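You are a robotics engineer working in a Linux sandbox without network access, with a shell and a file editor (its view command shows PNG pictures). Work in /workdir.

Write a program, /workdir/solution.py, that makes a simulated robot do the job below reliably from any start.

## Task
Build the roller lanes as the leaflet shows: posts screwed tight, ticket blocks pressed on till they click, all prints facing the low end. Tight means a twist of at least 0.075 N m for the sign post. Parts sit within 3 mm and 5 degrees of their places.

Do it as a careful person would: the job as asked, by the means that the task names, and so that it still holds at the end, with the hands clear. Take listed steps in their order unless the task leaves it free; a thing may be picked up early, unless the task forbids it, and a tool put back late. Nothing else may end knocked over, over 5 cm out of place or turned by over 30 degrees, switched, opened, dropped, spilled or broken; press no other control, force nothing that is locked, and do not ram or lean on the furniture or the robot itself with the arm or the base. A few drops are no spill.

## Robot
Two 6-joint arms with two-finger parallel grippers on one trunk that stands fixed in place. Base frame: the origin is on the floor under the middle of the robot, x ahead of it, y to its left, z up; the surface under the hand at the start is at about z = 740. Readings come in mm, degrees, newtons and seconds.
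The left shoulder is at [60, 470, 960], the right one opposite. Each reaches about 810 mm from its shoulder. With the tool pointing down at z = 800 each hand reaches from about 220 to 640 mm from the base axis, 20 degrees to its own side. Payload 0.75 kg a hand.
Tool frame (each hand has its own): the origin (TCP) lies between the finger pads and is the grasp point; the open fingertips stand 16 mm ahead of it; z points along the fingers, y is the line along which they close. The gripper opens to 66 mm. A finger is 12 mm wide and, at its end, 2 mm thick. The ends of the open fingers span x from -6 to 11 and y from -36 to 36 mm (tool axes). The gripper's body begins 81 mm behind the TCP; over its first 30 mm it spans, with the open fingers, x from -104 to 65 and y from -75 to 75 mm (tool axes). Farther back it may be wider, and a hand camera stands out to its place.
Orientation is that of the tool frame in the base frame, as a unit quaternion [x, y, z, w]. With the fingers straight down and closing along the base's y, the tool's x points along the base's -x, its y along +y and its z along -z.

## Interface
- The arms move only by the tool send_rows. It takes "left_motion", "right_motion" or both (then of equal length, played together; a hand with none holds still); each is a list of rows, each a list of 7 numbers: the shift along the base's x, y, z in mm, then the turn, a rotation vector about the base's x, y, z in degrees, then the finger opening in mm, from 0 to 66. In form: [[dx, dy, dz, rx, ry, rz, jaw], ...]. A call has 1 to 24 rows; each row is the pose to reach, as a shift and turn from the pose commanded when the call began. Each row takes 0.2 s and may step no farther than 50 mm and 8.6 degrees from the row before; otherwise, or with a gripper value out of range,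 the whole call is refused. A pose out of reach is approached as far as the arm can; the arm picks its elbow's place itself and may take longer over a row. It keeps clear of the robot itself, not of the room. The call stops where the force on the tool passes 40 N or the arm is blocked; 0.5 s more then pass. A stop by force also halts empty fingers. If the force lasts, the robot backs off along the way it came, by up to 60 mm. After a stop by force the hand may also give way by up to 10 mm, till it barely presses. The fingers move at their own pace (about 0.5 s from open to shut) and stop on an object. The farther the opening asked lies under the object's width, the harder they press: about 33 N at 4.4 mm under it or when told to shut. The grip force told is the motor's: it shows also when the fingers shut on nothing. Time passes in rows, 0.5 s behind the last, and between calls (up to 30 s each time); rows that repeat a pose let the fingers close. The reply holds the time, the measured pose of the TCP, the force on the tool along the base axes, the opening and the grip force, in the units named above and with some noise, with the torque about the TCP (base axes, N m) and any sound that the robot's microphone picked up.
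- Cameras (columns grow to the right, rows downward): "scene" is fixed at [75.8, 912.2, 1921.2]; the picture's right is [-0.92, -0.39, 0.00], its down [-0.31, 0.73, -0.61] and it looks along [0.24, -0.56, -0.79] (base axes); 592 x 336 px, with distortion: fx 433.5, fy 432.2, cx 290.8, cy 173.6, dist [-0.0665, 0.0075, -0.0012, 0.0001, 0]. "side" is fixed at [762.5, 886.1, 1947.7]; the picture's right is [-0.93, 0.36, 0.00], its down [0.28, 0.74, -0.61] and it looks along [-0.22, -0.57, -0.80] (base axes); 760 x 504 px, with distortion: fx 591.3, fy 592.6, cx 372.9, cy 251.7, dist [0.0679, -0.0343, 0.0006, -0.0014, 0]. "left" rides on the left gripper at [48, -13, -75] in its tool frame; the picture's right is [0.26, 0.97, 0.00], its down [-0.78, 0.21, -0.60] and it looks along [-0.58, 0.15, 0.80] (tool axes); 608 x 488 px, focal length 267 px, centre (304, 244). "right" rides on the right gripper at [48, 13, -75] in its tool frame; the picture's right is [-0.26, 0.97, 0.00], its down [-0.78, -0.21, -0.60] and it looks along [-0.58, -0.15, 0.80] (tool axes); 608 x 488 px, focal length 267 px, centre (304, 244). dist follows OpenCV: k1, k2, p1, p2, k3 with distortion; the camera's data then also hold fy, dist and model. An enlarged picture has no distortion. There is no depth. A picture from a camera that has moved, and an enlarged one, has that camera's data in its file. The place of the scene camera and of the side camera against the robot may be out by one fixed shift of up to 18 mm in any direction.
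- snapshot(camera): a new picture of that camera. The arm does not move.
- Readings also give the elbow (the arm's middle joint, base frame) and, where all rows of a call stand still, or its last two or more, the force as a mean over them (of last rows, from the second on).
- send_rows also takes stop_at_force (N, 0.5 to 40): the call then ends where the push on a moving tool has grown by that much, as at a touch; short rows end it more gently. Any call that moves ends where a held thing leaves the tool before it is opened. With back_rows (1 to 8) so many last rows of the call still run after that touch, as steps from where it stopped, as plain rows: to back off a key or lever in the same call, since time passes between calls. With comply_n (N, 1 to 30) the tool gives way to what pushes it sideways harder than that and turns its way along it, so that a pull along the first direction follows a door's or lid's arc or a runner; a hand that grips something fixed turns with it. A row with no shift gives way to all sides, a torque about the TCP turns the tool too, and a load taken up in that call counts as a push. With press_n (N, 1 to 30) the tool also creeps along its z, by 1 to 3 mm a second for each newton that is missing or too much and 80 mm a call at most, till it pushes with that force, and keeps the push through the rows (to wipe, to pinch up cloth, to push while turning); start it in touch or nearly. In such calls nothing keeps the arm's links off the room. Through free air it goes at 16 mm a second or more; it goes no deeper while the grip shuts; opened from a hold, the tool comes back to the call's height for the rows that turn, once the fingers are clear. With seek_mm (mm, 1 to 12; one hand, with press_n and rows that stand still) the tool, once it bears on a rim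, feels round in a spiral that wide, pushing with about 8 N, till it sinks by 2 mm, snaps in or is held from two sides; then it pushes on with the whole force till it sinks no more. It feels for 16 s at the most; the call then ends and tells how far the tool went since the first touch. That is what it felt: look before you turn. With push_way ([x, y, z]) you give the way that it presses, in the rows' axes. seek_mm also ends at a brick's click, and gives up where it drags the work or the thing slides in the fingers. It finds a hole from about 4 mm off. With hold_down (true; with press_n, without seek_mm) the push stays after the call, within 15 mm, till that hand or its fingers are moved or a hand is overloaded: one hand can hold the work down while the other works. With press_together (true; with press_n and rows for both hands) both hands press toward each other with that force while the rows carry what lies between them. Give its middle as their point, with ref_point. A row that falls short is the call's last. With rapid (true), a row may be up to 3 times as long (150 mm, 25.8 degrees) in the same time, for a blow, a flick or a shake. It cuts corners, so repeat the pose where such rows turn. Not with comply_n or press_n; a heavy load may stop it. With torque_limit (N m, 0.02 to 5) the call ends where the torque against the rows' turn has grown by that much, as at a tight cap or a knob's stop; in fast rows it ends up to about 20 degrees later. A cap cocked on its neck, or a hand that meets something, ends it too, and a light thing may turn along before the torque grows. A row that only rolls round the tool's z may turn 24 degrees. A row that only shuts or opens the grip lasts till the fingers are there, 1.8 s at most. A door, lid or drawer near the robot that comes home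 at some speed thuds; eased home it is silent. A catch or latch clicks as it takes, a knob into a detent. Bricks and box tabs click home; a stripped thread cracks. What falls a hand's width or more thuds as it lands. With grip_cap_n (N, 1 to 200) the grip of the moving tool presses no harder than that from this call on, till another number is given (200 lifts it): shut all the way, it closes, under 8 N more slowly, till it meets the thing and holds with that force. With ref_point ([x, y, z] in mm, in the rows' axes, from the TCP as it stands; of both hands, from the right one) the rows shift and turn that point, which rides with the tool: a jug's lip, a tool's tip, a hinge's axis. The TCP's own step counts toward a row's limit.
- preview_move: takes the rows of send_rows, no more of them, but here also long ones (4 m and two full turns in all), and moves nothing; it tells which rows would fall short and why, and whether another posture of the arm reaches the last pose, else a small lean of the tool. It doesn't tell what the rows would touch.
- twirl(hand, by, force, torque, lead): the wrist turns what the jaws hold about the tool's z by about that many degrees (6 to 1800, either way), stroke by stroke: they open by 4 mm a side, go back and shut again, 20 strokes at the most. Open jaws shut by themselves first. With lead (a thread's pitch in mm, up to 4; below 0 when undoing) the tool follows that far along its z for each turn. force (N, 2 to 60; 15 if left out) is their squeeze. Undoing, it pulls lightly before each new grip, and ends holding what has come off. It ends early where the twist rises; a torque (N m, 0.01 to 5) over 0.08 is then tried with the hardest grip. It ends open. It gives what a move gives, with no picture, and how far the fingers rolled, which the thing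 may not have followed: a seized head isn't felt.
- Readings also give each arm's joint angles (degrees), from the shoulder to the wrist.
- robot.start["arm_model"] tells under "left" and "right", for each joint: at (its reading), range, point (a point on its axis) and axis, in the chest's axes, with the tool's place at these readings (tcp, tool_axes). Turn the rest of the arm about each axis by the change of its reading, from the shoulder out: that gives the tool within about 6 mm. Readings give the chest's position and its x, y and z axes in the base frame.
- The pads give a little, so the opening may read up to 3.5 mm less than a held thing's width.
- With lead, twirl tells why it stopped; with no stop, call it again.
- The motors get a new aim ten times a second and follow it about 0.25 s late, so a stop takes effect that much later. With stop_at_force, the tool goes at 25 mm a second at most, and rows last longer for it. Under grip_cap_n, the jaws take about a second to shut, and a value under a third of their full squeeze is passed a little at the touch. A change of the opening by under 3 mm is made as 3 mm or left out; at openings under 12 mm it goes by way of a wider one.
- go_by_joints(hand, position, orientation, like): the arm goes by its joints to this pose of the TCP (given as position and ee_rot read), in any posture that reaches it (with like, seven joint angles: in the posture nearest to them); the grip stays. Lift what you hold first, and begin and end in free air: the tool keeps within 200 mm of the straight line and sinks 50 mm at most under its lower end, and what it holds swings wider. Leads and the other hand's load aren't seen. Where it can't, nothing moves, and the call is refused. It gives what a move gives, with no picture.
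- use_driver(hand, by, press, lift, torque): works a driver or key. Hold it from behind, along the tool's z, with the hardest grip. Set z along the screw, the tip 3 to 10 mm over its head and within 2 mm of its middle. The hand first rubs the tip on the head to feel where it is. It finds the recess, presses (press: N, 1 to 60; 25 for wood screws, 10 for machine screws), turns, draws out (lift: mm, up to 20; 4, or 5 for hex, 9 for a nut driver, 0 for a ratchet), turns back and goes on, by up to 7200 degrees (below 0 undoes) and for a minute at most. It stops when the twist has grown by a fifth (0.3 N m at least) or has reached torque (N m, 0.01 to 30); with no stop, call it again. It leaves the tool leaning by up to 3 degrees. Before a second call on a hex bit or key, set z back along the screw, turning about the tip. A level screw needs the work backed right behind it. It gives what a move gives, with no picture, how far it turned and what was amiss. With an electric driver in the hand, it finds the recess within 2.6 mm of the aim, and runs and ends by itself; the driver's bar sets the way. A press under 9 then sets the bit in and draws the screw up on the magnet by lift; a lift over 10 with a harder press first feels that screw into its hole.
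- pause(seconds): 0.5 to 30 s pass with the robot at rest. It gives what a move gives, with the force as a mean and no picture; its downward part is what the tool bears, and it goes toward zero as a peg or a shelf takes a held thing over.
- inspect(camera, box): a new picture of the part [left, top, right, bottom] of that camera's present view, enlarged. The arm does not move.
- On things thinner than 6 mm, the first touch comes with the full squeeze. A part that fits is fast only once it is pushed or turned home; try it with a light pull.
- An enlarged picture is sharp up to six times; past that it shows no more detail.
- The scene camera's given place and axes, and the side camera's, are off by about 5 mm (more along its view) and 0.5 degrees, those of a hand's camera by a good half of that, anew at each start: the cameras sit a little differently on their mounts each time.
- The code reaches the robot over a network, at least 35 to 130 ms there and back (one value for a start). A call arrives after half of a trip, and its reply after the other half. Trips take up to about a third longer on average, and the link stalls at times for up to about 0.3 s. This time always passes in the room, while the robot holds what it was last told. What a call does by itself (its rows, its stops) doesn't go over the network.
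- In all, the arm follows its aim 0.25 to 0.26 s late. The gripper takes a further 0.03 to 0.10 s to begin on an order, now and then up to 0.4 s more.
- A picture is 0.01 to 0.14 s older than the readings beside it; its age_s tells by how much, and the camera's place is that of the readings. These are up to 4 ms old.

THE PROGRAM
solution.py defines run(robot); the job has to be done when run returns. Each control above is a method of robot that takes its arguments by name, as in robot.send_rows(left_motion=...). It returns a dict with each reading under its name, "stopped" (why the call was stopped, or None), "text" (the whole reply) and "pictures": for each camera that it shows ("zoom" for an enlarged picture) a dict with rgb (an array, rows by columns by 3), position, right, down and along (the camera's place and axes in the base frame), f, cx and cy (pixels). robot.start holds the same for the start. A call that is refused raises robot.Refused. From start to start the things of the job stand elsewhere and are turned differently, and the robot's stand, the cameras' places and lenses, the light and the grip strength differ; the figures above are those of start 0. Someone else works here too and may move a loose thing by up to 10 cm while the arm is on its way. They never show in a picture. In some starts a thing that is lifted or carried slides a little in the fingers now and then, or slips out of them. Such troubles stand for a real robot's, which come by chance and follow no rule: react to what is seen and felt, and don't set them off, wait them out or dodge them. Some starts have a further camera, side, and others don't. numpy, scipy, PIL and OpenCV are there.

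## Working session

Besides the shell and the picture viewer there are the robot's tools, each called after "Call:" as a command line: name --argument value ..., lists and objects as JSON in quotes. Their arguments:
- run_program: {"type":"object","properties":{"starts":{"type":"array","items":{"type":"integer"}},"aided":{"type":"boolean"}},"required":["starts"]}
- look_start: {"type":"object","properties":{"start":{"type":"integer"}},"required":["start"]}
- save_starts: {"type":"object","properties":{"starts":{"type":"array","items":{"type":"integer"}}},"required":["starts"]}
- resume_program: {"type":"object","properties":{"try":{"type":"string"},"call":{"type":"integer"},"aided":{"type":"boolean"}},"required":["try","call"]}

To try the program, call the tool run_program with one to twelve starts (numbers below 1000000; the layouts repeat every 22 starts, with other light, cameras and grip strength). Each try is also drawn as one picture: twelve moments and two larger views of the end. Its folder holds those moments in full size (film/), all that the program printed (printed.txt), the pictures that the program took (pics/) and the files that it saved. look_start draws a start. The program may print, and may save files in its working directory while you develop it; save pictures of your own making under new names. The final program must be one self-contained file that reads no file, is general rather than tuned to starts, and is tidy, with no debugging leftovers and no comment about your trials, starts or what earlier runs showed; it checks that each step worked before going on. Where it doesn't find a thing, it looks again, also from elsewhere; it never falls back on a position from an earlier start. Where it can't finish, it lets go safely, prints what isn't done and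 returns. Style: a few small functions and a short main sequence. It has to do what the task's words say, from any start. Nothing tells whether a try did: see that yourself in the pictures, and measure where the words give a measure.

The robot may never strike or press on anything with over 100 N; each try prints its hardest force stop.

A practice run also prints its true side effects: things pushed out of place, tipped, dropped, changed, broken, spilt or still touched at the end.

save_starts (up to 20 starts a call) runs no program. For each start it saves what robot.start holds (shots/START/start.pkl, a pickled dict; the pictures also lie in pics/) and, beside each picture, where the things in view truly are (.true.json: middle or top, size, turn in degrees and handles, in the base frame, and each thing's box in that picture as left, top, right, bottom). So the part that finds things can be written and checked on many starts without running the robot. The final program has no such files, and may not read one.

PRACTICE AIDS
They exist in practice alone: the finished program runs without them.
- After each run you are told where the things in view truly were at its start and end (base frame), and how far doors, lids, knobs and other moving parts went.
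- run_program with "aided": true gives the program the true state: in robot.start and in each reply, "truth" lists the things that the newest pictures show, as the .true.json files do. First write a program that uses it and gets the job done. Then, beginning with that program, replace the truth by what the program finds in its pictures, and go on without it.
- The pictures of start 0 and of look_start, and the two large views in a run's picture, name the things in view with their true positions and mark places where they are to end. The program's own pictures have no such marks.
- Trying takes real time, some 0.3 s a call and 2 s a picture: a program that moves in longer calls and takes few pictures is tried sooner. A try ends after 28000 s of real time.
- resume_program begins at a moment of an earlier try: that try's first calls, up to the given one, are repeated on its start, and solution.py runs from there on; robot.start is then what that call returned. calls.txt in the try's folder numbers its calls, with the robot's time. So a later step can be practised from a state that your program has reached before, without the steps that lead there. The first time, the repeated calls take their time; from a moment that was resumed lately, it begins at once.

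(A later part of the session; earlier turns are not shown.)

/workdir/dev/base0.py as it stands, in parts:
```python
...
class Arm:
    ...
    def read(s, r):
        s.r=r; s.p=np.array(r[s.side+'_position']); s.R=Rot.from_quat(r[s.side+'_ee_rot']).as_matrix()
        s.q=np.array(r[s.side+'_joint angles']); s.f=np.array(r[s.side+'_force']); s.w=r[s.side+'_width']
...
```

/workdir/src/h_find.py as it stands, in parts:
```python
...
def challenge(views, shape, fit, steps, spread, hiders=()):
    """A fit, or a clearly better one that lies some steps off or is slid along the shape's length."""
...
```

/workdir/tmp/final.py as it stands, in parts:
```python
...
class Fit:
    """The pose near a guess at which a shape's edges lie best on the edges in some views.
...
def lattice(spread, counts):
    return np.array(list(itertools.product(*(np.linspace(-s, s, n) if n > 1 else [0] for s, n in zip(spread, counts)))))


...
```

```bash
cd /workdir && ls && wc -l src/*.py && cat build.sh && cat src/k_skills.py
```

```text
bak
build.sh
dev
pics
runs
shots
solution.py
src
start0
tmp
tools
   102 src/a_geom.py
    97 src/b_shapes.py
    42 src/c_parts.py
   218 src/d_arm.py
   200 src/e_sight.py
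    27 src/f_calib.py
   160 src/g_world.py
   200 src/h_find.py
   203 src/i_plan.py
   301 src/j_bench.py
   277 src/k_skills.py
   221 src/l_fasten.py
    89 src/m_main.py
  2137 total
#!/bin/bash
cd /workdir
cat src/*.py "$@" > solution.py
python3 -m py_compile solution.py && rm -rf __pycache__


# ---------------------------------------------------------------- handling

BETWEEN = (152, 70, 456, 314)


def withdraw(arm):
    arm.line(backed(arm.tool, 20), pace=6)
    arm.line(raised(arm, arm.tool, 50))


def close_on(arm, tool, opening, width, name, askance=0):
    """Moves in along the fingers and shuts them on something of a known width."""
    arm.grip(opening)
    arm.line(backed(tool, 16), pace=15)
    arm.approach(backed(tool, 12), within=0.8, tries=4, way=tool[:3, 2])
    arm.advance(backed(tool, 12), tool, 5)
    say("  at grip", arm.miss(tool))
    if length(arm.miss(tool)) > 7:
        raise Trouble("something is in the way to the %s" % name)
    if length(arm.miss(tool)) > 1.5:
        arm.advance(arm.tool, tool, 2)
        say("  at grip again", arm.miss(tool))
    arm.grip(0)
    state(arm, "  shut")
    if not max(width - 4, 1.2) < arm.width < width + (2.5 + askance / 3) * (name != "roller"):
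        raise Trouble("the fingers missed the %s" % name)


def pick(bench, thing, grip):
    """Looks at a part, takes it and lifts it. A grip from aslant goes down till a finger touches the table."""
    arm, kind, relief, holder = grip.arm, thing.kind, bench.relief(), thing.fixture
    hovers = (raised(arm, backed(askew(kind, thing.place, grip.k, grip.nudge), 55), up) for up in range(0, 200, 15))
    bench.park(bench.other(arm))
    arm.grip(66)
    bench.go(arm, next(tool for tool in hovers if relief.admits(tool, 66, 8)))
    if holder:
        place = sight_fixture(bench, snap(arm), holder) @ thing.local
    else:
        place = thing.local = sight_part([snap(arm)], thing, bench.hiders(thing.middle, thing))
    tool = askew(kind, place, grip.k, grip.nudge)
    room = bench.relief(thing).room(carry(tool, fingers(grip.opening).cloud), 0)
    sink = np.clip(room + 1, 0, 3) if grip.nudge[1] and room < 6 else 0
    bench.forget(thing)
    close_on(arm, shifted(tool, -sink * UP), grip.opening, kind.widths[grip.k], kind.name, length(grip.nudge))
    bench.things.append(thing)
    thing.fixture, thing.grip, thing.stray = arm, kind.grips[grip.k], False
    thing.local = inverse(thing.grip) if grip.nudge.any() else inverse(arm.tool) @ place
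    arm.line(raised(arm, arm.tool, min(kind.entry + 12, 24) if holder else 12), pace=4)
    state(arm, "  lifted")
    arm.line(raised(arm, arm.tool, 40))
    if grip.nudge.any():
        sight_held([snap(arm)], thing)


def hand_over(bench, thing, offer, k, taker):
    giver, kind = thing.fixture, thing.kind
    bench.park(taker)
    bench.go(giver, offer)
    sight_held([snap(giver)], thing)
    taker.grip(66)
    bench.go(taker, backed(thing.place @ kind.grips[k], 55))
    place = sight_part([snap(taker)], thing, [(hand(round(giver.width)), giver.tool)], (4, 4, 4, 1.5, 1.5, 1.5))
    close_on(taker, place @ kind.grips[k], kind.opening(k), kind.widths[k], kind.name)
    thing.local, thing.fixture, thing.grip = inverse(taker.tool) @ place, taker, kind.grips[k]
    giver.grip(min(giver.width + 16, 66))
    giver.line(backed(giver.tool, 60), pace=10)
    state(taker, "  has it")
    bench.park(giver)


def best_place(arm, thing, places, relief):
    """Of some places for a held part, the one that suits the hand best, and its cost."""
    tools = places @ inverse(thing.local)
    costs, opening = strain(arm, tools, thing.kind.entry + 15), min(round(arm.width) + 6, 66)
    for margin, least, toll in ((2, 0.5, 0), (0, -1.5, 2)):
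        for n, in cheapest(costs, DEAR + 2):
            if relief.admits(tools[n], opening, least, margin):
                return places[n], costs[n] + toll
    return None, np.inf


def lower(arm, tool, point, height, push=0):
    """Comes in line over a pose and goes down in stages till the hand is held up; gives the height that is left."""
    arm.line(shifted(tool, (height + 11) * UP))
    arm.approach(shifted(tool, height * UP), point)
    say("  over", arm.miss(shifted(tool, height * UP), point), turn_of(tool @ inverse(arm.tool)))
    stages = np.linspace(height, -3, int(height / 7) + 2)
    for above, below in zip(stages, stages[1:]):
        arm.advance(shifted(tool, above * UP), shifted(tool, below * UP), 3)
        say("    stage %.1f" % below, arm.miss(shifted(tool, below * UP), point), arm.force)
        if -arm.miss(tool, point)[2] > below + (4 if arm.force[2] > 5 else 9):
            break
    if push:
        arm.press(-push * UP, point)
    state(arm, "  lowered %s" % arm.miss(tool, point))
    return -arm.miss(tool, point)[2]


def insert(bench, thing, seat, aside):
    """Carries a held part over its seat on the deck, lowers it and lets go; gives whether it went in."""
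    arm, kind, deck, relief = thing.fixture, thing.kind, bench.one("deck"), bench.relief()
    bench.go(arm, raised(arm, deck.place @ seat @ inverse(thing.local), kind.entry + 25))
    views = [snap(arm, BETWEEN), snap(arm)]
    sight_held(views, thing)
    place = sight_fixture(bench, views[1], deck) @ pose((*aside, 0)) @ seat
    if best_place(arm, thing, place[None], relief)[0] is None:
        return False
    tool, arm.snapped = place @ inverse(thing.local), False
    if lower(arm, tool, thing.local[:3, 3], kind.entry + 3, kind.push) > kind.home:
        show([snap(arm)], [])
        arm.relax()
        arm.line(shifted(tool, (kind.entry + 12) * UP), pace=5)
        return False
    thing.local, thing.fixture, thing.fast = seat, deck, arm.snapped
    let_go(arm, relief)
    check_seat(bench, arm, thing)
    return True


def check_seat(bench, arm, thing):
    view = snap(arm)
    seat = sight_fixture(bench, view, thing.fixture) @ thing.local
    hiders = [(bench.whole(thing.fixture, thing), seat @ inverse(thing.local))]
    spread, steps = (1, 1, 4, 2, 2, 2), lattice((6, 6, 14, 0, 12, 6), (5, 7, 15, 1, 9, 3))
    fit = challenge([view], thing.shape, Fit([view], thing.shape, seat, spread, (8, 5, 3, 2, 2), hiders), steps, spread, hiders)
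    say("  seat", thing.kind.name, "%.2f" % fit.share, fit.count, step_of(inverse(seat) @ fit.place), fit.doubt)
    show([view], [(thing.shape, fit.place)], hiders)
    if not thing.fast and (fit.share < 0.45 or (abs(step_of(inverse(seat) @ fit.place)) > (2.5, 2.5, 5, 4.5, 4.5, 4.5)).any()):
        bench.forget(thing)
        raise Trouble("the %s doesn't sit well" % thing.kind.name)


def let_go(arm, relief):
    openings = [min(round(arm.width) + play, 66) for play in (14, 11, 8)]
    arm.relax()
    arm.grip(next((opening for opening in openings if relief.admits(arm.tool, opening, -1)), openings[-1]))
    withdraw(arm)


def free_spots(bench, thing, arm, avoid=0):
    """Flat poses on the table, near an arm, that leave a part well away from all else."""
    near_deck = grown(heights(bench.all("deck")), 50) > TABLE
    taken = (heights(bench.lying(thing), bench.ground) > TABLE) | (bench.table == 0) | (avoid > 0) | near_deck
    room = CELL * cv2.distanceTransform(np.uint8(~taken), cv2.DIST_L2, 5)
    spots = GRID[::10, ::10][room[::10, ::10] > length(thing.shape.cloud - thing.kind.middle).max() + 20]
    spots = spots[np.argsort(abs(length((spots - arm.shoulder)[:, :2]) - 400) + length((spots - thing.middle)[:, :2]) / 4)]
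    return np.reshape([flat(*spot[:2], TABLE, yaw) for spot in spots[:12] for yaw in range(0, 360, 45)], (-1, 4, 4))


def lay_down(bench, thing, place):
    arm, relief = thing.fixture, bench.relief()
    bench.go(arm, raised(arm, place @ inverse(thing.local), 35))
    with suppress(Trouble):
        sight_held([snap(arm)], thing)
    lower(arm, place @ inverse(thing.local), thing.local[:3, 3], 8)
    thing.local, thing.fixture = shifted(place, (thing.place - place)[:3, 3] * [1, 1, 0]), None
    let_go(arm, relief)


def get_rid_of(bench, thing):
    """Lays a held part on the table in any way that the grip allows."""
    ways = (np.array(thing.kind.rests)[:, None] @ thing.kind.same).reshape(-1, 1, 4, 4)
    places = (free_spots(bench, thing, thing.fixture) @ ways).reshape(-1, 4, 4)
    place, _ = best_place(thing.fixture, thing, places, bench.relief())
    if place is None:
        raise Trouble("no room to lay the %s down" % thing.kind.name)
    lay_down(bench, thing, place)


def shove(bench, thing):
    """Pushes a part that can't be taken toward the open, with the shut finger tips; gives whether there was a way."""
    relief, around = bench.relief(), bench.relief(thing)
    inland = 1 - grown(1 - bench.table, 40)
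    ways = ((arm, tool, tip, push) for start, push in shoves(thing, around.tops[0])
            if under(inland, thing.middle + push) for arm, tool, tip in pokes(bench.arms, start, push))
    for arm, tool, tip, push in ways:
        if relief.admits(tool, 0) and all(around.admits(shifted(tool, share * push), 0) for share in (0.3, 0.6, 1)):
            say("shove", arm.side, carry(tool, tip), push)
            bench.park(bench.other(arm))
            arm.grip(0)
            bench.go(arm, raised(arm, tool, 45))
            bench.forget(thing)
            if lower(arm, shifted(tool, 3 * UP), tip, 18) < 3:
                arm.advance(tool, shifted(tool, push), 4)
                state(arm, "  shoved %s" % arm.miss(shifted(tool, push)))
            arm.relax()
            withdraw(arm)
            return True
    return False


def in_the_way(bench, thing):
    """The loose part that lies most in the way of the nearer hand."""
    shoulder = min((arm.shoulder for arm in bench.arms), key=lambda shoulder: length(shoulder - thing.middle))
    front = thing.middle + 60 * unit((shoulder - thing.middle) * [1, 1, 0])
    gaps = {other: length(carry(other.place, other.shape.cloud) - front).min() for other in bench.loose()}
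    return min((other for other in gaps if other is not thing and gaps[other] < 150), key=gaps.get, default=None)


def move_aside(bench, thing, ways=None, avoid=0, others=2):
    """Takes a part and lays it down elsewhere, if need be after some others; gives whether that could be done.

    It comes to lie in one of some ways, or else as it lies now.
    """
    rest = inverse(flat(*thing.middle[:2], carry(thing.place, thing.shape.cloud)[:, 2].min())) @ thing.place
    spots = np.vstack([free_spots(bench, thing, arm, avoid) for arm in bench.arms])
    places = np.vstack([spots @ way for way in ways or (thing.kind.rests if thing.stray else [rest])])
    sets = [Sets(arm, thing.kind, places, bench.relief(thing)) for arm in bench.arms]
    _, grip = choose(bench, [thing], sets)
    if grip:
        pick(bench, thing, grip)
        lay_down(bench, thing, ready(bench, thing, sets))
        return True
    other = others and in_the_way(bench, thing)
    return bool(other) and move_aside(bench, other, None, avoid, 0) and move_aside(bench, thing, ways, avoid, others - 1)


def choose(bench, things, sets):
    """The part that is easiest to bring to a place and its first grip, if there is one."""
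    ways, best = [sets], (2 * DEAR, things[0], None)
    for _ in range(2):
        ways.append([Relay(arm, onward) for arm, onward in zip(bench.arms, ways[-1][::-1])])
    for nudged, hops, enough in ((0, 0, 1.2), (0, 1, 3.5), (1, 0, 4), (1, 1, 6), (0, 2, 9), (1, 2, 12)):
        for thing, onward in itertools.product(things, ways[hops]):
            if best[0] > enough:
                cost, grip = plan(Takes(onward.arm, thing, bench.relief(thing), nudged), onward, best[0])
                best = (cost, thing, grip) if grip else best
    if best[2]: say("plan", best[1].kind.name, best[1].middle, "%.1f" % best[0], best[2].arm.side, best[2].nudge, step_of(best[1].kind.grips[best[2].k]))
    return best[1:]


def ready(bench, thing, sets):
    """Passes a held part between the hands till one can set it down well; gives the place for that."""
    for passes in range(4):
        arm = thing.fixture
        place, cost = best_place(arm, thing, sets[0].places, sets[0].relief)
        own, other = sets[::arm.sign]
        ways = (meeting(arm, thing.local, arm.width, onward) for onward in (other, Relay(other.arm, own)))
        way = next((way for way in ways if way[0] + 2 < cost), None) if cost > 3.5 and passes < 3 else None
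        if not way:
            break
        say("hand over", cost, way[0], step_of(way[1]), step_of(thing.kind.grips[way[2]]))
        hand_over(bench, thing, *way[1:], other.arm)
    if place is None:
        get_rid_of(bench, thing)
        raise Trouble("the %s can't be set down in this grip" % thing.kind.name)
    say("insert", arm.side, "%.1f" % cost)
    return place


def install(bench, kind, seat):
    """Brings a part of a kind into a seat on the deck, by way of the other hand if need be."""
    deck = bench.one("deck")
    base = inverse(deck.place)
    things = [thing for thing in bench.all(kind.name) if thing.fixture is not deck]
    if not things:
        raise Trouble("no %s is to be found" % kind.name)
    strays = [thing for thing in things if thing.stray]
    sets = [Sets(arm, kind, deck.place @ seat @ kind.same, bench.relief(*strays)) for arm in bench.arms]
    thing = next((thing for thing in things if thing.fixture in bench.arms), None)
    if not thing:
        for unread in (thing for thing in things if not thing.examined):
            examine(bench, unread)
        thing, grip = choose(bench, strays or things, sets)
        if not grip and strays and len(things) > 1 and DECK.distance(carry(base, [thing.middle]))[0] > 40:
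            bench.forget(thing)
            return install(bench, kind, seat)
        if not grip:
            moved = move_aside(bench, thing, kind.rests[:1]) or shove(bench, thing)
            raise Trouble("the %s lay badly" % kind.name if moved else "the %s is out of reach" % kind.name)
        pick(bench, thing, grip)
    for aside in ((0, 0), (0, 0), (1.5, 0), (-1.5, 0), (0, 2), (0, -2), (3, 0), (-3, 0)):
        if insert(bench, thing, base @ ready(bench, thing, sets), aside):
            return
    raise Trouble("the %s doesn't go in" % kind.name)
```

```bash
cd /workdir && cat tools/ed.py && python3 - <<'E'
import re
p='src/k_skills.py'
s=open(p).read()
old="""    spread, steps = (1, 1, 4, 2, 2, 2), lattice((6, 6, 14, 0, 12, 6), (5, 7, 15, 1, 9, 3))
    fit = challenge([view], thing.shape, Fit([view], thing.shape, seat, spread, (8, 5, 3, 2, 2), hiders), steps, spread, hiders)
"""
new="""    fit = Fit([view], thing.shape, seat, (1, 1, 4, 2, 2, 2), (8, 5, 3, 2, 2), hiders)
"""
assert old in s
open(p,'w').write(s.replace(old,new))
E
cat src/l_fasten.py src/m_main.py; cat tools/dryall.sh; cat tools/strip.py
```

```text
def full(p): return '/workdir/'+(p if '/' in p else 'src/%s.py'%p)
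def sub(p,a,b):
    p=full(p); s=open(p).read(); assert s.count(a)>=1,(p,a); open(p,'w').write(s.replace(a,b,1))
def cut(p,a,b,new=''):
    p=full(p); s=open(p).read(); i=s.index(a); j=s.index(b,i) if b else len(s); open(p,'w').write(s[:i]+new+s[j:])


# ---------------------------------------------------------------- fastening

def hover(bench, arm, tool, by):
    """Goes over a pose near the deck and gives how the deck is shifted as seen from there."""
    deck = bench.one("deck")
    before = deck.place
    bench.park(bench.other(arm))
    arm.grip(66)
    bench.go(arm, raised(arm, backed(tool, 15), by))
    return sight_fixture(bench, snap(arm), deck) @ inverse(before)


def press_home(bench, block):
    """Presses a ticket block down with the finger tips, harder and harder, till it clicks."""
    relief = bench.relief()
    for arm, tool, tip in pokes(bench.arms, carry(block.place, 32 * Z)):
        if relief.admits(shifted(tool, 3 * UP), 0):
            break
    else:
        raise Trouble("no hand can press on the %s" % block.kind.name)
    tool, arm.snapped = hover(bench, arm, tool, 40) @ tool, False
    arm.grip(0)
    lower(arm, tool, tip, 7)
    with suppress(Trouble):
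        for force in range(9, 34, 3):
            if not arm.snapped:
                arm.press(-force * UP, tip)
                state(arm, "  press %d %s" % (force, arm.miss(tool, tip)))
    block.fast = arm.snapped
    arm.relax()
    withdraw(arm)


def strokes(arm, post, relief):
    """The runs of tool poses in which an arm can turn a post clockwise, with their costs."""
    for tilt in range(-50, 51, 10):
        tools = post.place @ spins(-Z, 8) @ pose((0, 0, 72), (180, 0, 0)) @ pose(by=tilt * Y) @ pose((-2.5, 0, -6))
        rolls, costs = arm.joints(tools)[:, 5], strain(arm, tools)
        good = [cost < 3 and relief.admits(tool, 30) for cost, tool in zip(costs, tools)] & (abs(rolls - np.roll(rolls, 1)) < 30)
        for first in range(len(tools)):
            run = (first + np.arange(np.cumprod(np.roll(good, -first))[:22].sum())) % len(tools)
            if len(run) > 4:
                yield costs[run].mean() + 20 / len(run), arm, tools[run]


def screw(bench, post):
    """Turns a post down its stud, stroke by stroke, till the twist says that it is tight."""
    relief = bench.relief(post)
    options = [stroke for arm in bench.arms for stroke in strokes(arm, post, relief)]
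    if not options:
        raise Trouble("no hand can turn the post")
    _, arm, stroke = min(options, key=lambda option: option[0])
    say("stroke", arm.side, len(stroke), angle(stroke[0, :3, 2], -UP))
    count, twists, lead = len(stroke), [], np.zeros(6)
    stroke = hover(bench, arm, stroke[count // 2], 55) @ stroke
    path, strokes_per_turn = arm.joints(stroke), 45 / (count - 1)
    arm.grip(34)
    arm.line(stroke[count // 2], pace=10)
    arm.follow(path[count // 2:])
    back, forth = np.reshape(arm.aims([*path[::-1], *path] * 2)[2 * count:], (2, count, 6))
    push = [arm.effort(q, -2 * UP, (0, 0, 0)) for q in path]
    for _ in range(round(9 * strokes_per_turn)):
        arm.send(back + lead)
        lead += 0.6 * (path[0] - arm.offsets - arm.read)
        start = arm.miss(stroke[0])
        if length(arm.miss(stroke[0]) * [1, 1, 0.4]) > 2:
            say("  empty", start)
            arm.send(forth + lead)
            continue
        arm.grip(0)
        arm.send(forth + lead + push)
        if not 11 < arm.width < 17 or length(arm.miss(stroke[-1])) > 9:
            raise Trouble("the fingers are not true on the post")
        twists.append(arm.reply[arm.side + "_torque"][2])
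        state(arm, "  stroke %d %s %s" % (8 * len(twists) * (count - 1), start, arm.miss(stroke[-1])))
        arm.grip(34)
        turns = len(twists) / strokes_per_turn
        if turns > 7 or turns > 3.6 and np.median(twists[-3:]) > np.median(twists[:round(2 * strokes_per_turn)]) + 0.07:
            post.fast = True
            break
    withdraw(arm)
    check_seat(bench, arm, post)


FASTENINGS = {"post": screw, "yellow block": press_home, "orange block": press_home}


# ---------------------------------------------------------------- moving the deck

DECK_GYRATION = 110


def working_poses(bench):
    """For each open seat the tool poses, in the deck's frame, that can fill it when its turn comes, and their costs."""
    deck = bench.one("deck")
    built = [deck]
    for kind, seat, there in bench.seats(deck):
        if not there:
            relief = Relief(built, TABLE)
            ks = [k for k, tool in enumerate(deck.place @ seat @ kind.grips)
                  if tool[2, 2] < -0.4 and relief.admits(tool, kind.opening(k, 7)) and kind.fits(k)]
            yield seat @ kind.grips[ks], kind.costs[ks], kind.entry + 15
        built.append(Thing(kind, seat, deck))


def sweep(start, end):
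    return filled(cells(np.vstack([carry(where, DECK.solids[0]) for where in (start, end)])))


def best_spot(bench):
    """The pose near its own in which the deck's hardest seat is easiest to fill and far parts have room."""
    deck = bench.one("deck")
    here, poses = deck.place, list(working_poses(bench))
    blocked = grown(np.uint8((heights(bench.all("mat") + bench.all("holder"), bench.ground) > TABLE) | (bench.table == 0)), 5)
    blocked, askance = blocked * (1 - sweep(here, here)), (yaw_of(here) + 45) % 90 - 45

    far = [thing for thing in bench.loose() if min(length((thing.middle - arm.shoulder)[:2]) for arm in bench.arms) > 660]

    def hardest(where):
        gaps = [DECK.distance(carry(inverse(where) @ thing.place, thing.shape.cloud)).min() for thing in far]
        seats = [min((strain(arm, shifted(where, 6 * X) @ tools, lift) + costs).min() for arm in bench.arms)
                 for tools, costs, lift in poses]
        return max([*seats, 6 - min(gaps, default=60) / 10])

    best = hardest(here) - 2, here
    for step in sorted(itertools.product(range(-130, -20, 6), range(-96, 97, 12), (0, -askance)), key=length):
        there, toll = shifted(here @ flat(0, 0, 0, step[2]), (*step[:2], 0)), length(step) / 80
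        if toll + 1 < best[0] and not (blocked * sweep(here, there)).any():
            best = min(best, (hardest(there) + toll, there), key=lambda spot: spot[0])
    say("spot", hardest(here), best[0], step_of(here), step_of(best[1]))
    return best[1]


def take_hold(bench, peg, part, by):
    """Pinches a peg of the deck or the part on it, if possible with the jaws closing along the pull; gives the arm."""
    deck = bench.one("deck")
    relief = Relief([thing for thing in bench.lying() if thing is not (part or deck)], bench.ground)
    if part:
        ks = [k for k in np.flatnonzero(part.kind.costs == 0) if part.kind.fits(k)]
        tools, width = part.place @ part.kind.grips[ks], part.kind.widths[0]
    else:
        tools, width = np.array([tiptoe(carry(deck.place, peg) + turn(toward * UP) @ (-2, 0, 2), toward + flip, lean, toward)[0]
                                 for toward in range(0, 360, 15) for flip in (0, 180) for lean in (15, 25, 35, 45)]), 8
    costs = [strain(arm, tools, 40) + strain(arm, pose(by) @ tools) + 2 * abs(tools[:, 1, 1]) for arm in bench.arms]
    for side, n in cheapest(np.array(costs), 2 * DEAR):
        if all(relief.admits(tool, width + 16) for tool in (tools[n], backed(tools[n], 50))):
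            arm = bench.arms[side]
            close_on(arm, hover(bench, arm, backed(tools[n], 35), 20) @ tools[n], width + 16, width, "deck")
            return arm
    raise Trouble("no hand can take hold of the deck")


def dragged(deck, peg, by):
    """Where the deck comes to lie when a peg is drawn along the table: it trails like a cart."""
    for _ in range(4):
        lever = deck[:3, :3] @ peg
        swing = np.degrees(np.cross(lever, by / 4) / (DECK_GYRATION ** 2 + lever @ lever))
        deck = shifted(about(carry(deck, peg), swing) @ deck, by / 4)
    return deck


def astray(deck, goal):
    return length(carry(deck - goal, DECK.solids[0])).mean()


def pull_deck(bench, goal):
    """Draws the deck a hand's width toward a pose, by the near peg that suits this best."""
    deck, pull = bench.one("deck"), np.zeros(3)
    stage = between(deck.place, goal, 1 / np.ceil(astray(deck.place, goal) / 45))
    pegs = [(seat[:3, 3], part) for kind, seat, part in bench.seats(deck)
            if kind.name in FASTENINGS and (not part or part.fast)]
    pegs = sorted(pegs, key=lambda peg: carry(deck.place, peg[0])[0])[:2]
    (peg, part), by = min(itertools.product(pegs, lattice((48, 48, 0), (25, 25, 1))),
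                          key=lambda way: astray(dragged(deck.place, way[0][0], way[1]), stage))
    arm = take_hold(bench, peg, part, by)
    start = arm.tool
    for share in (0.25, 0.5, 0.75, 1, 1, 1, 1, 1):
        tool = shifted(start, share * by)
        if length(arm.miss(tool)[:2]) > 3:
            arm.line(tool, 5, pull)
            pull += 0.4 * arm.miss(tool) * [1, 1, 0]
            state(arm, "  pull %s %s" % (arm.miss(tool), pull))
    arm.relax()
    deck.local = dragged(deck.place, peg, -arm.miss(start) * [1, 1, 0])
    arm.grip(arm.width + 17)
    arm.line(backed(arm.tool, 50), pace=10)
    arm.grip(66)
    arm.line(raised(arm, arm.tool, 70))
    sight_fixture(bench, snap(arm), deck)
    say("  pulled", peg, by, step_of(deck.place), astray(deck.place, goal))


def hemmed_in(bench, thing):
    """Whether a loose part would be hard to take once the unit stands."""
    deck = bench.one("deck")
    unit_parts = [Thing(kind, seat, deck) for kind, seat, _ in bench.seats(deck) if kind.name != "header"]
    relief = Relief(unit_parts + [other for other in bench.things if not other.kind.entry], bench.ground)
    takes = [Takes(arm, thing, relief, True) for arm in bench.arms]
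    return not any(take.grip(n, k) for take in takes for n, k in cheapest(take.costs, 2.5))


def make_room(bench, needed):
    """Clears away stray parts that aren't needed next, and brings the deck and the loose parts within easy reach."""
    for thing in bench.loose():
        if thing.stray and thing.kind is not needed:
            move_aside(bench, thing)
    if any(thing.stray for thing in bench.things):
        return
    deck, goal = bench.one("deck"), best_spot(bench)
    way = grown(sweep(deck.place, goal) * (1 - grown(sweep(deck.place, deck.place), 4)), 24)
    for thing in bench.loose():
        if (way * (heights([thing]) > TABLE)).any():
            move_aside(bench, thing, avoid=way)
    for _ in range(5):
        if astray(deck.place, goal) > 14:
            pull_deck(bench, goal)
    for thing in sorted(bench.loose(), key=lambda thing: thing.middle[0]):
        if hemmed_in(bench, thing):
            move_aside(bench, thing)


# ---------------------------------------------------------------- the job

ATTEMPTS = 16


def stand_back(bench):
    """Frees both hands from whatever they were doing; only a part from the holder that is needed next stays held."""
    for arm in sorted(bench.arms, key=lambda arm: bool(bench.held(arm))):
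        with suppress(Trouble):
            arm.mishaps.append(arm.tool)
            arm.relax()
            if bench.held(arm) and arm.width < 1.2:
                bench.forget(bench.held(arm))
            if bench.held(arm):
                arm.line(raised(arm, arm.tool, 40), pace=6)
            elif length(arm.miss(arm.home)) > 30:
                arm.grip(min(arm.width + 12, 66) if arm.jaw == 0 else arm.jaw)
                withdraw(arm)
    for arm in bench.arms:
        thing = bench.held(arm)
        if thing and not (bench.troubles < 2 and thing.kind.name in SEATS["holder"] and thing.kind is undone(bench)[0][0]):
            get_rid_of(bench, thing)
        bench.park(arm)
        arm.grip(0 if bench.held(arm) else 66)


def look_over(bench):
    """Finds out anew where everything is; the first time the arms are calibrated as well."""
    if bench.things:
        stand_back(bench)
    else:
        for arm in bench.arms:
            snap(arm)
            arm.swing(arm.home)
    views = overview(bench)
    for arm in bench.arms:
        balance(arm, views)
    if not bench.things:
        learn_arms(bench, views)
    find_missing(bench, views, take_stock(bench, views))
    checkpoint(bench, "stock")


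def undone(bench):
    """The steps of the leaflet that are still open: the kind of part, its seat and the part if it is in there."""
    return [(kind, seat, part) for kind, seat, part in bench.seats(bench.one("deck"))
            if not part or (kind.name in FASTENINGS and not part.fast)]


def build(bench):
    if undone(bench) and not any(map(bench.held, bench.arms)):
        make_room(bench, undone(bench)[0][0])
        checkpoint(bench, "deck")
    while steps := undone(bench):
        kind, seat, part = steps[0]
        if part:
            FASTENINGS[kind.name](bench, part)
        else:
            install(bench, kind, seat)
        if part and not part.fast:
            raise Trouble("the %s isn't fast" % kind.name)
        bench.troubles = 0
        checkpoint(bench, kind.name)
    for arm in bench.arms:
        bench.park(arm)


def give_up(bench):
    """Lays down what is held, takes the hands away and tells what is left to do."""
    with suppress(Exception):
        stand_back(bench)
    steps = undone(bench) if bench.all("deck") else []
    print("Not done:", ", ".join(("fasten " if part else "set ") + kind.name for kind, _, part in steps) or "the last check")


def run(robot):
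    bench = Bench(robot)
    for _ in range(ATTEMPTS):
        try:
            look_over(bench)
            return build(bench)
        except Exception as trouble:
            print("Trouble:", trouble)
            bench.troubles += 1
        if bench.troubles == len(HEADINGS):
            break
    give_up(bench)
#!/bin/bash
cd /workdir/tools
A=(); B=(); i=0; for s in ${@:-$(seq 0 19)}; do if ((i%2)); then B+=($s); else A+=($s); fi; i=$((i+1)); done
(OMP_NUM_THREADS=1 OPENBLAS_NUM_THREADS=1 timeout 560 python3 dry.py ${A[@]} > ../tmp/dry_a.txt 2>&1 & OMP_NUM_THREADS=1 OPENBLAS_NUM_THREADS=1 timeout 560 python3 dry.py ${B[@]} > ../tmp/dry_b.txt 2>&1; wait)
cat ../tmp/dry_a.txt ../tmp/dry_b.txt | grep -v '^spot' | cut -c1-220
"""src -> final file without the development calls"""
import glob,re,sys,ast
s=''.join(open(f).read() for f in sorted(glob.glob('/workdir/src/*.py')))
L=[l for l in s.split('\n') if not re.match(r'\s*(if [^:]*: )?(say|show|state|checkpoint|peek)\(',l) and not l.endswith('#dev')]
s=re.sub(r'\n{4,}','\n\n\n','\n'.join(L)); s=re.sub(r'\n+(# -{20})',r'\n\n\n\1',s)
open(sys.argv[1] if sys.argv[1:] else '/workdir/tmp/final.py','w').write(s); t=ast.parse(s)
print(len(s.split('\n')),'lines;',sum(len(l)>120 for l in s.split('\n')),'over 120;',re.findall(r'\b(?:say|show|state|checkpoint|peek|truth)\b\(?',s))
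names=[n.name for n in ast.walk(t) if isinstance(n,(ast.FunctionDef,ast.ClassDef))]+[x.id for n in t.body if isinstance(n,ast.Assign) for g in n.targets for x in ast.walk(g) if isinstance(x,ast.Name)]
print('unused',[n for n in names if len(re.findall(r'\b%s\b'%n,s))<2 and not n.startswith('__')])
for f in ast.walk(t):
    if isinstance(f,ast.FunctionDef):
        st={n.id for n in ast.walk(f) if isinstance(n,ast.Name) and isinstance(n.ctx,ast.Store)}|{a.arg for a in f.args.args}; ld={n.id for n in ast.walk(f) if isinstance(n,ast.Name) and isinstance(n.ctx,ast.Load)}
        if st-ld-{'_','self'}: print('  unused in',f.name,st-ld-{'_','self'})
```

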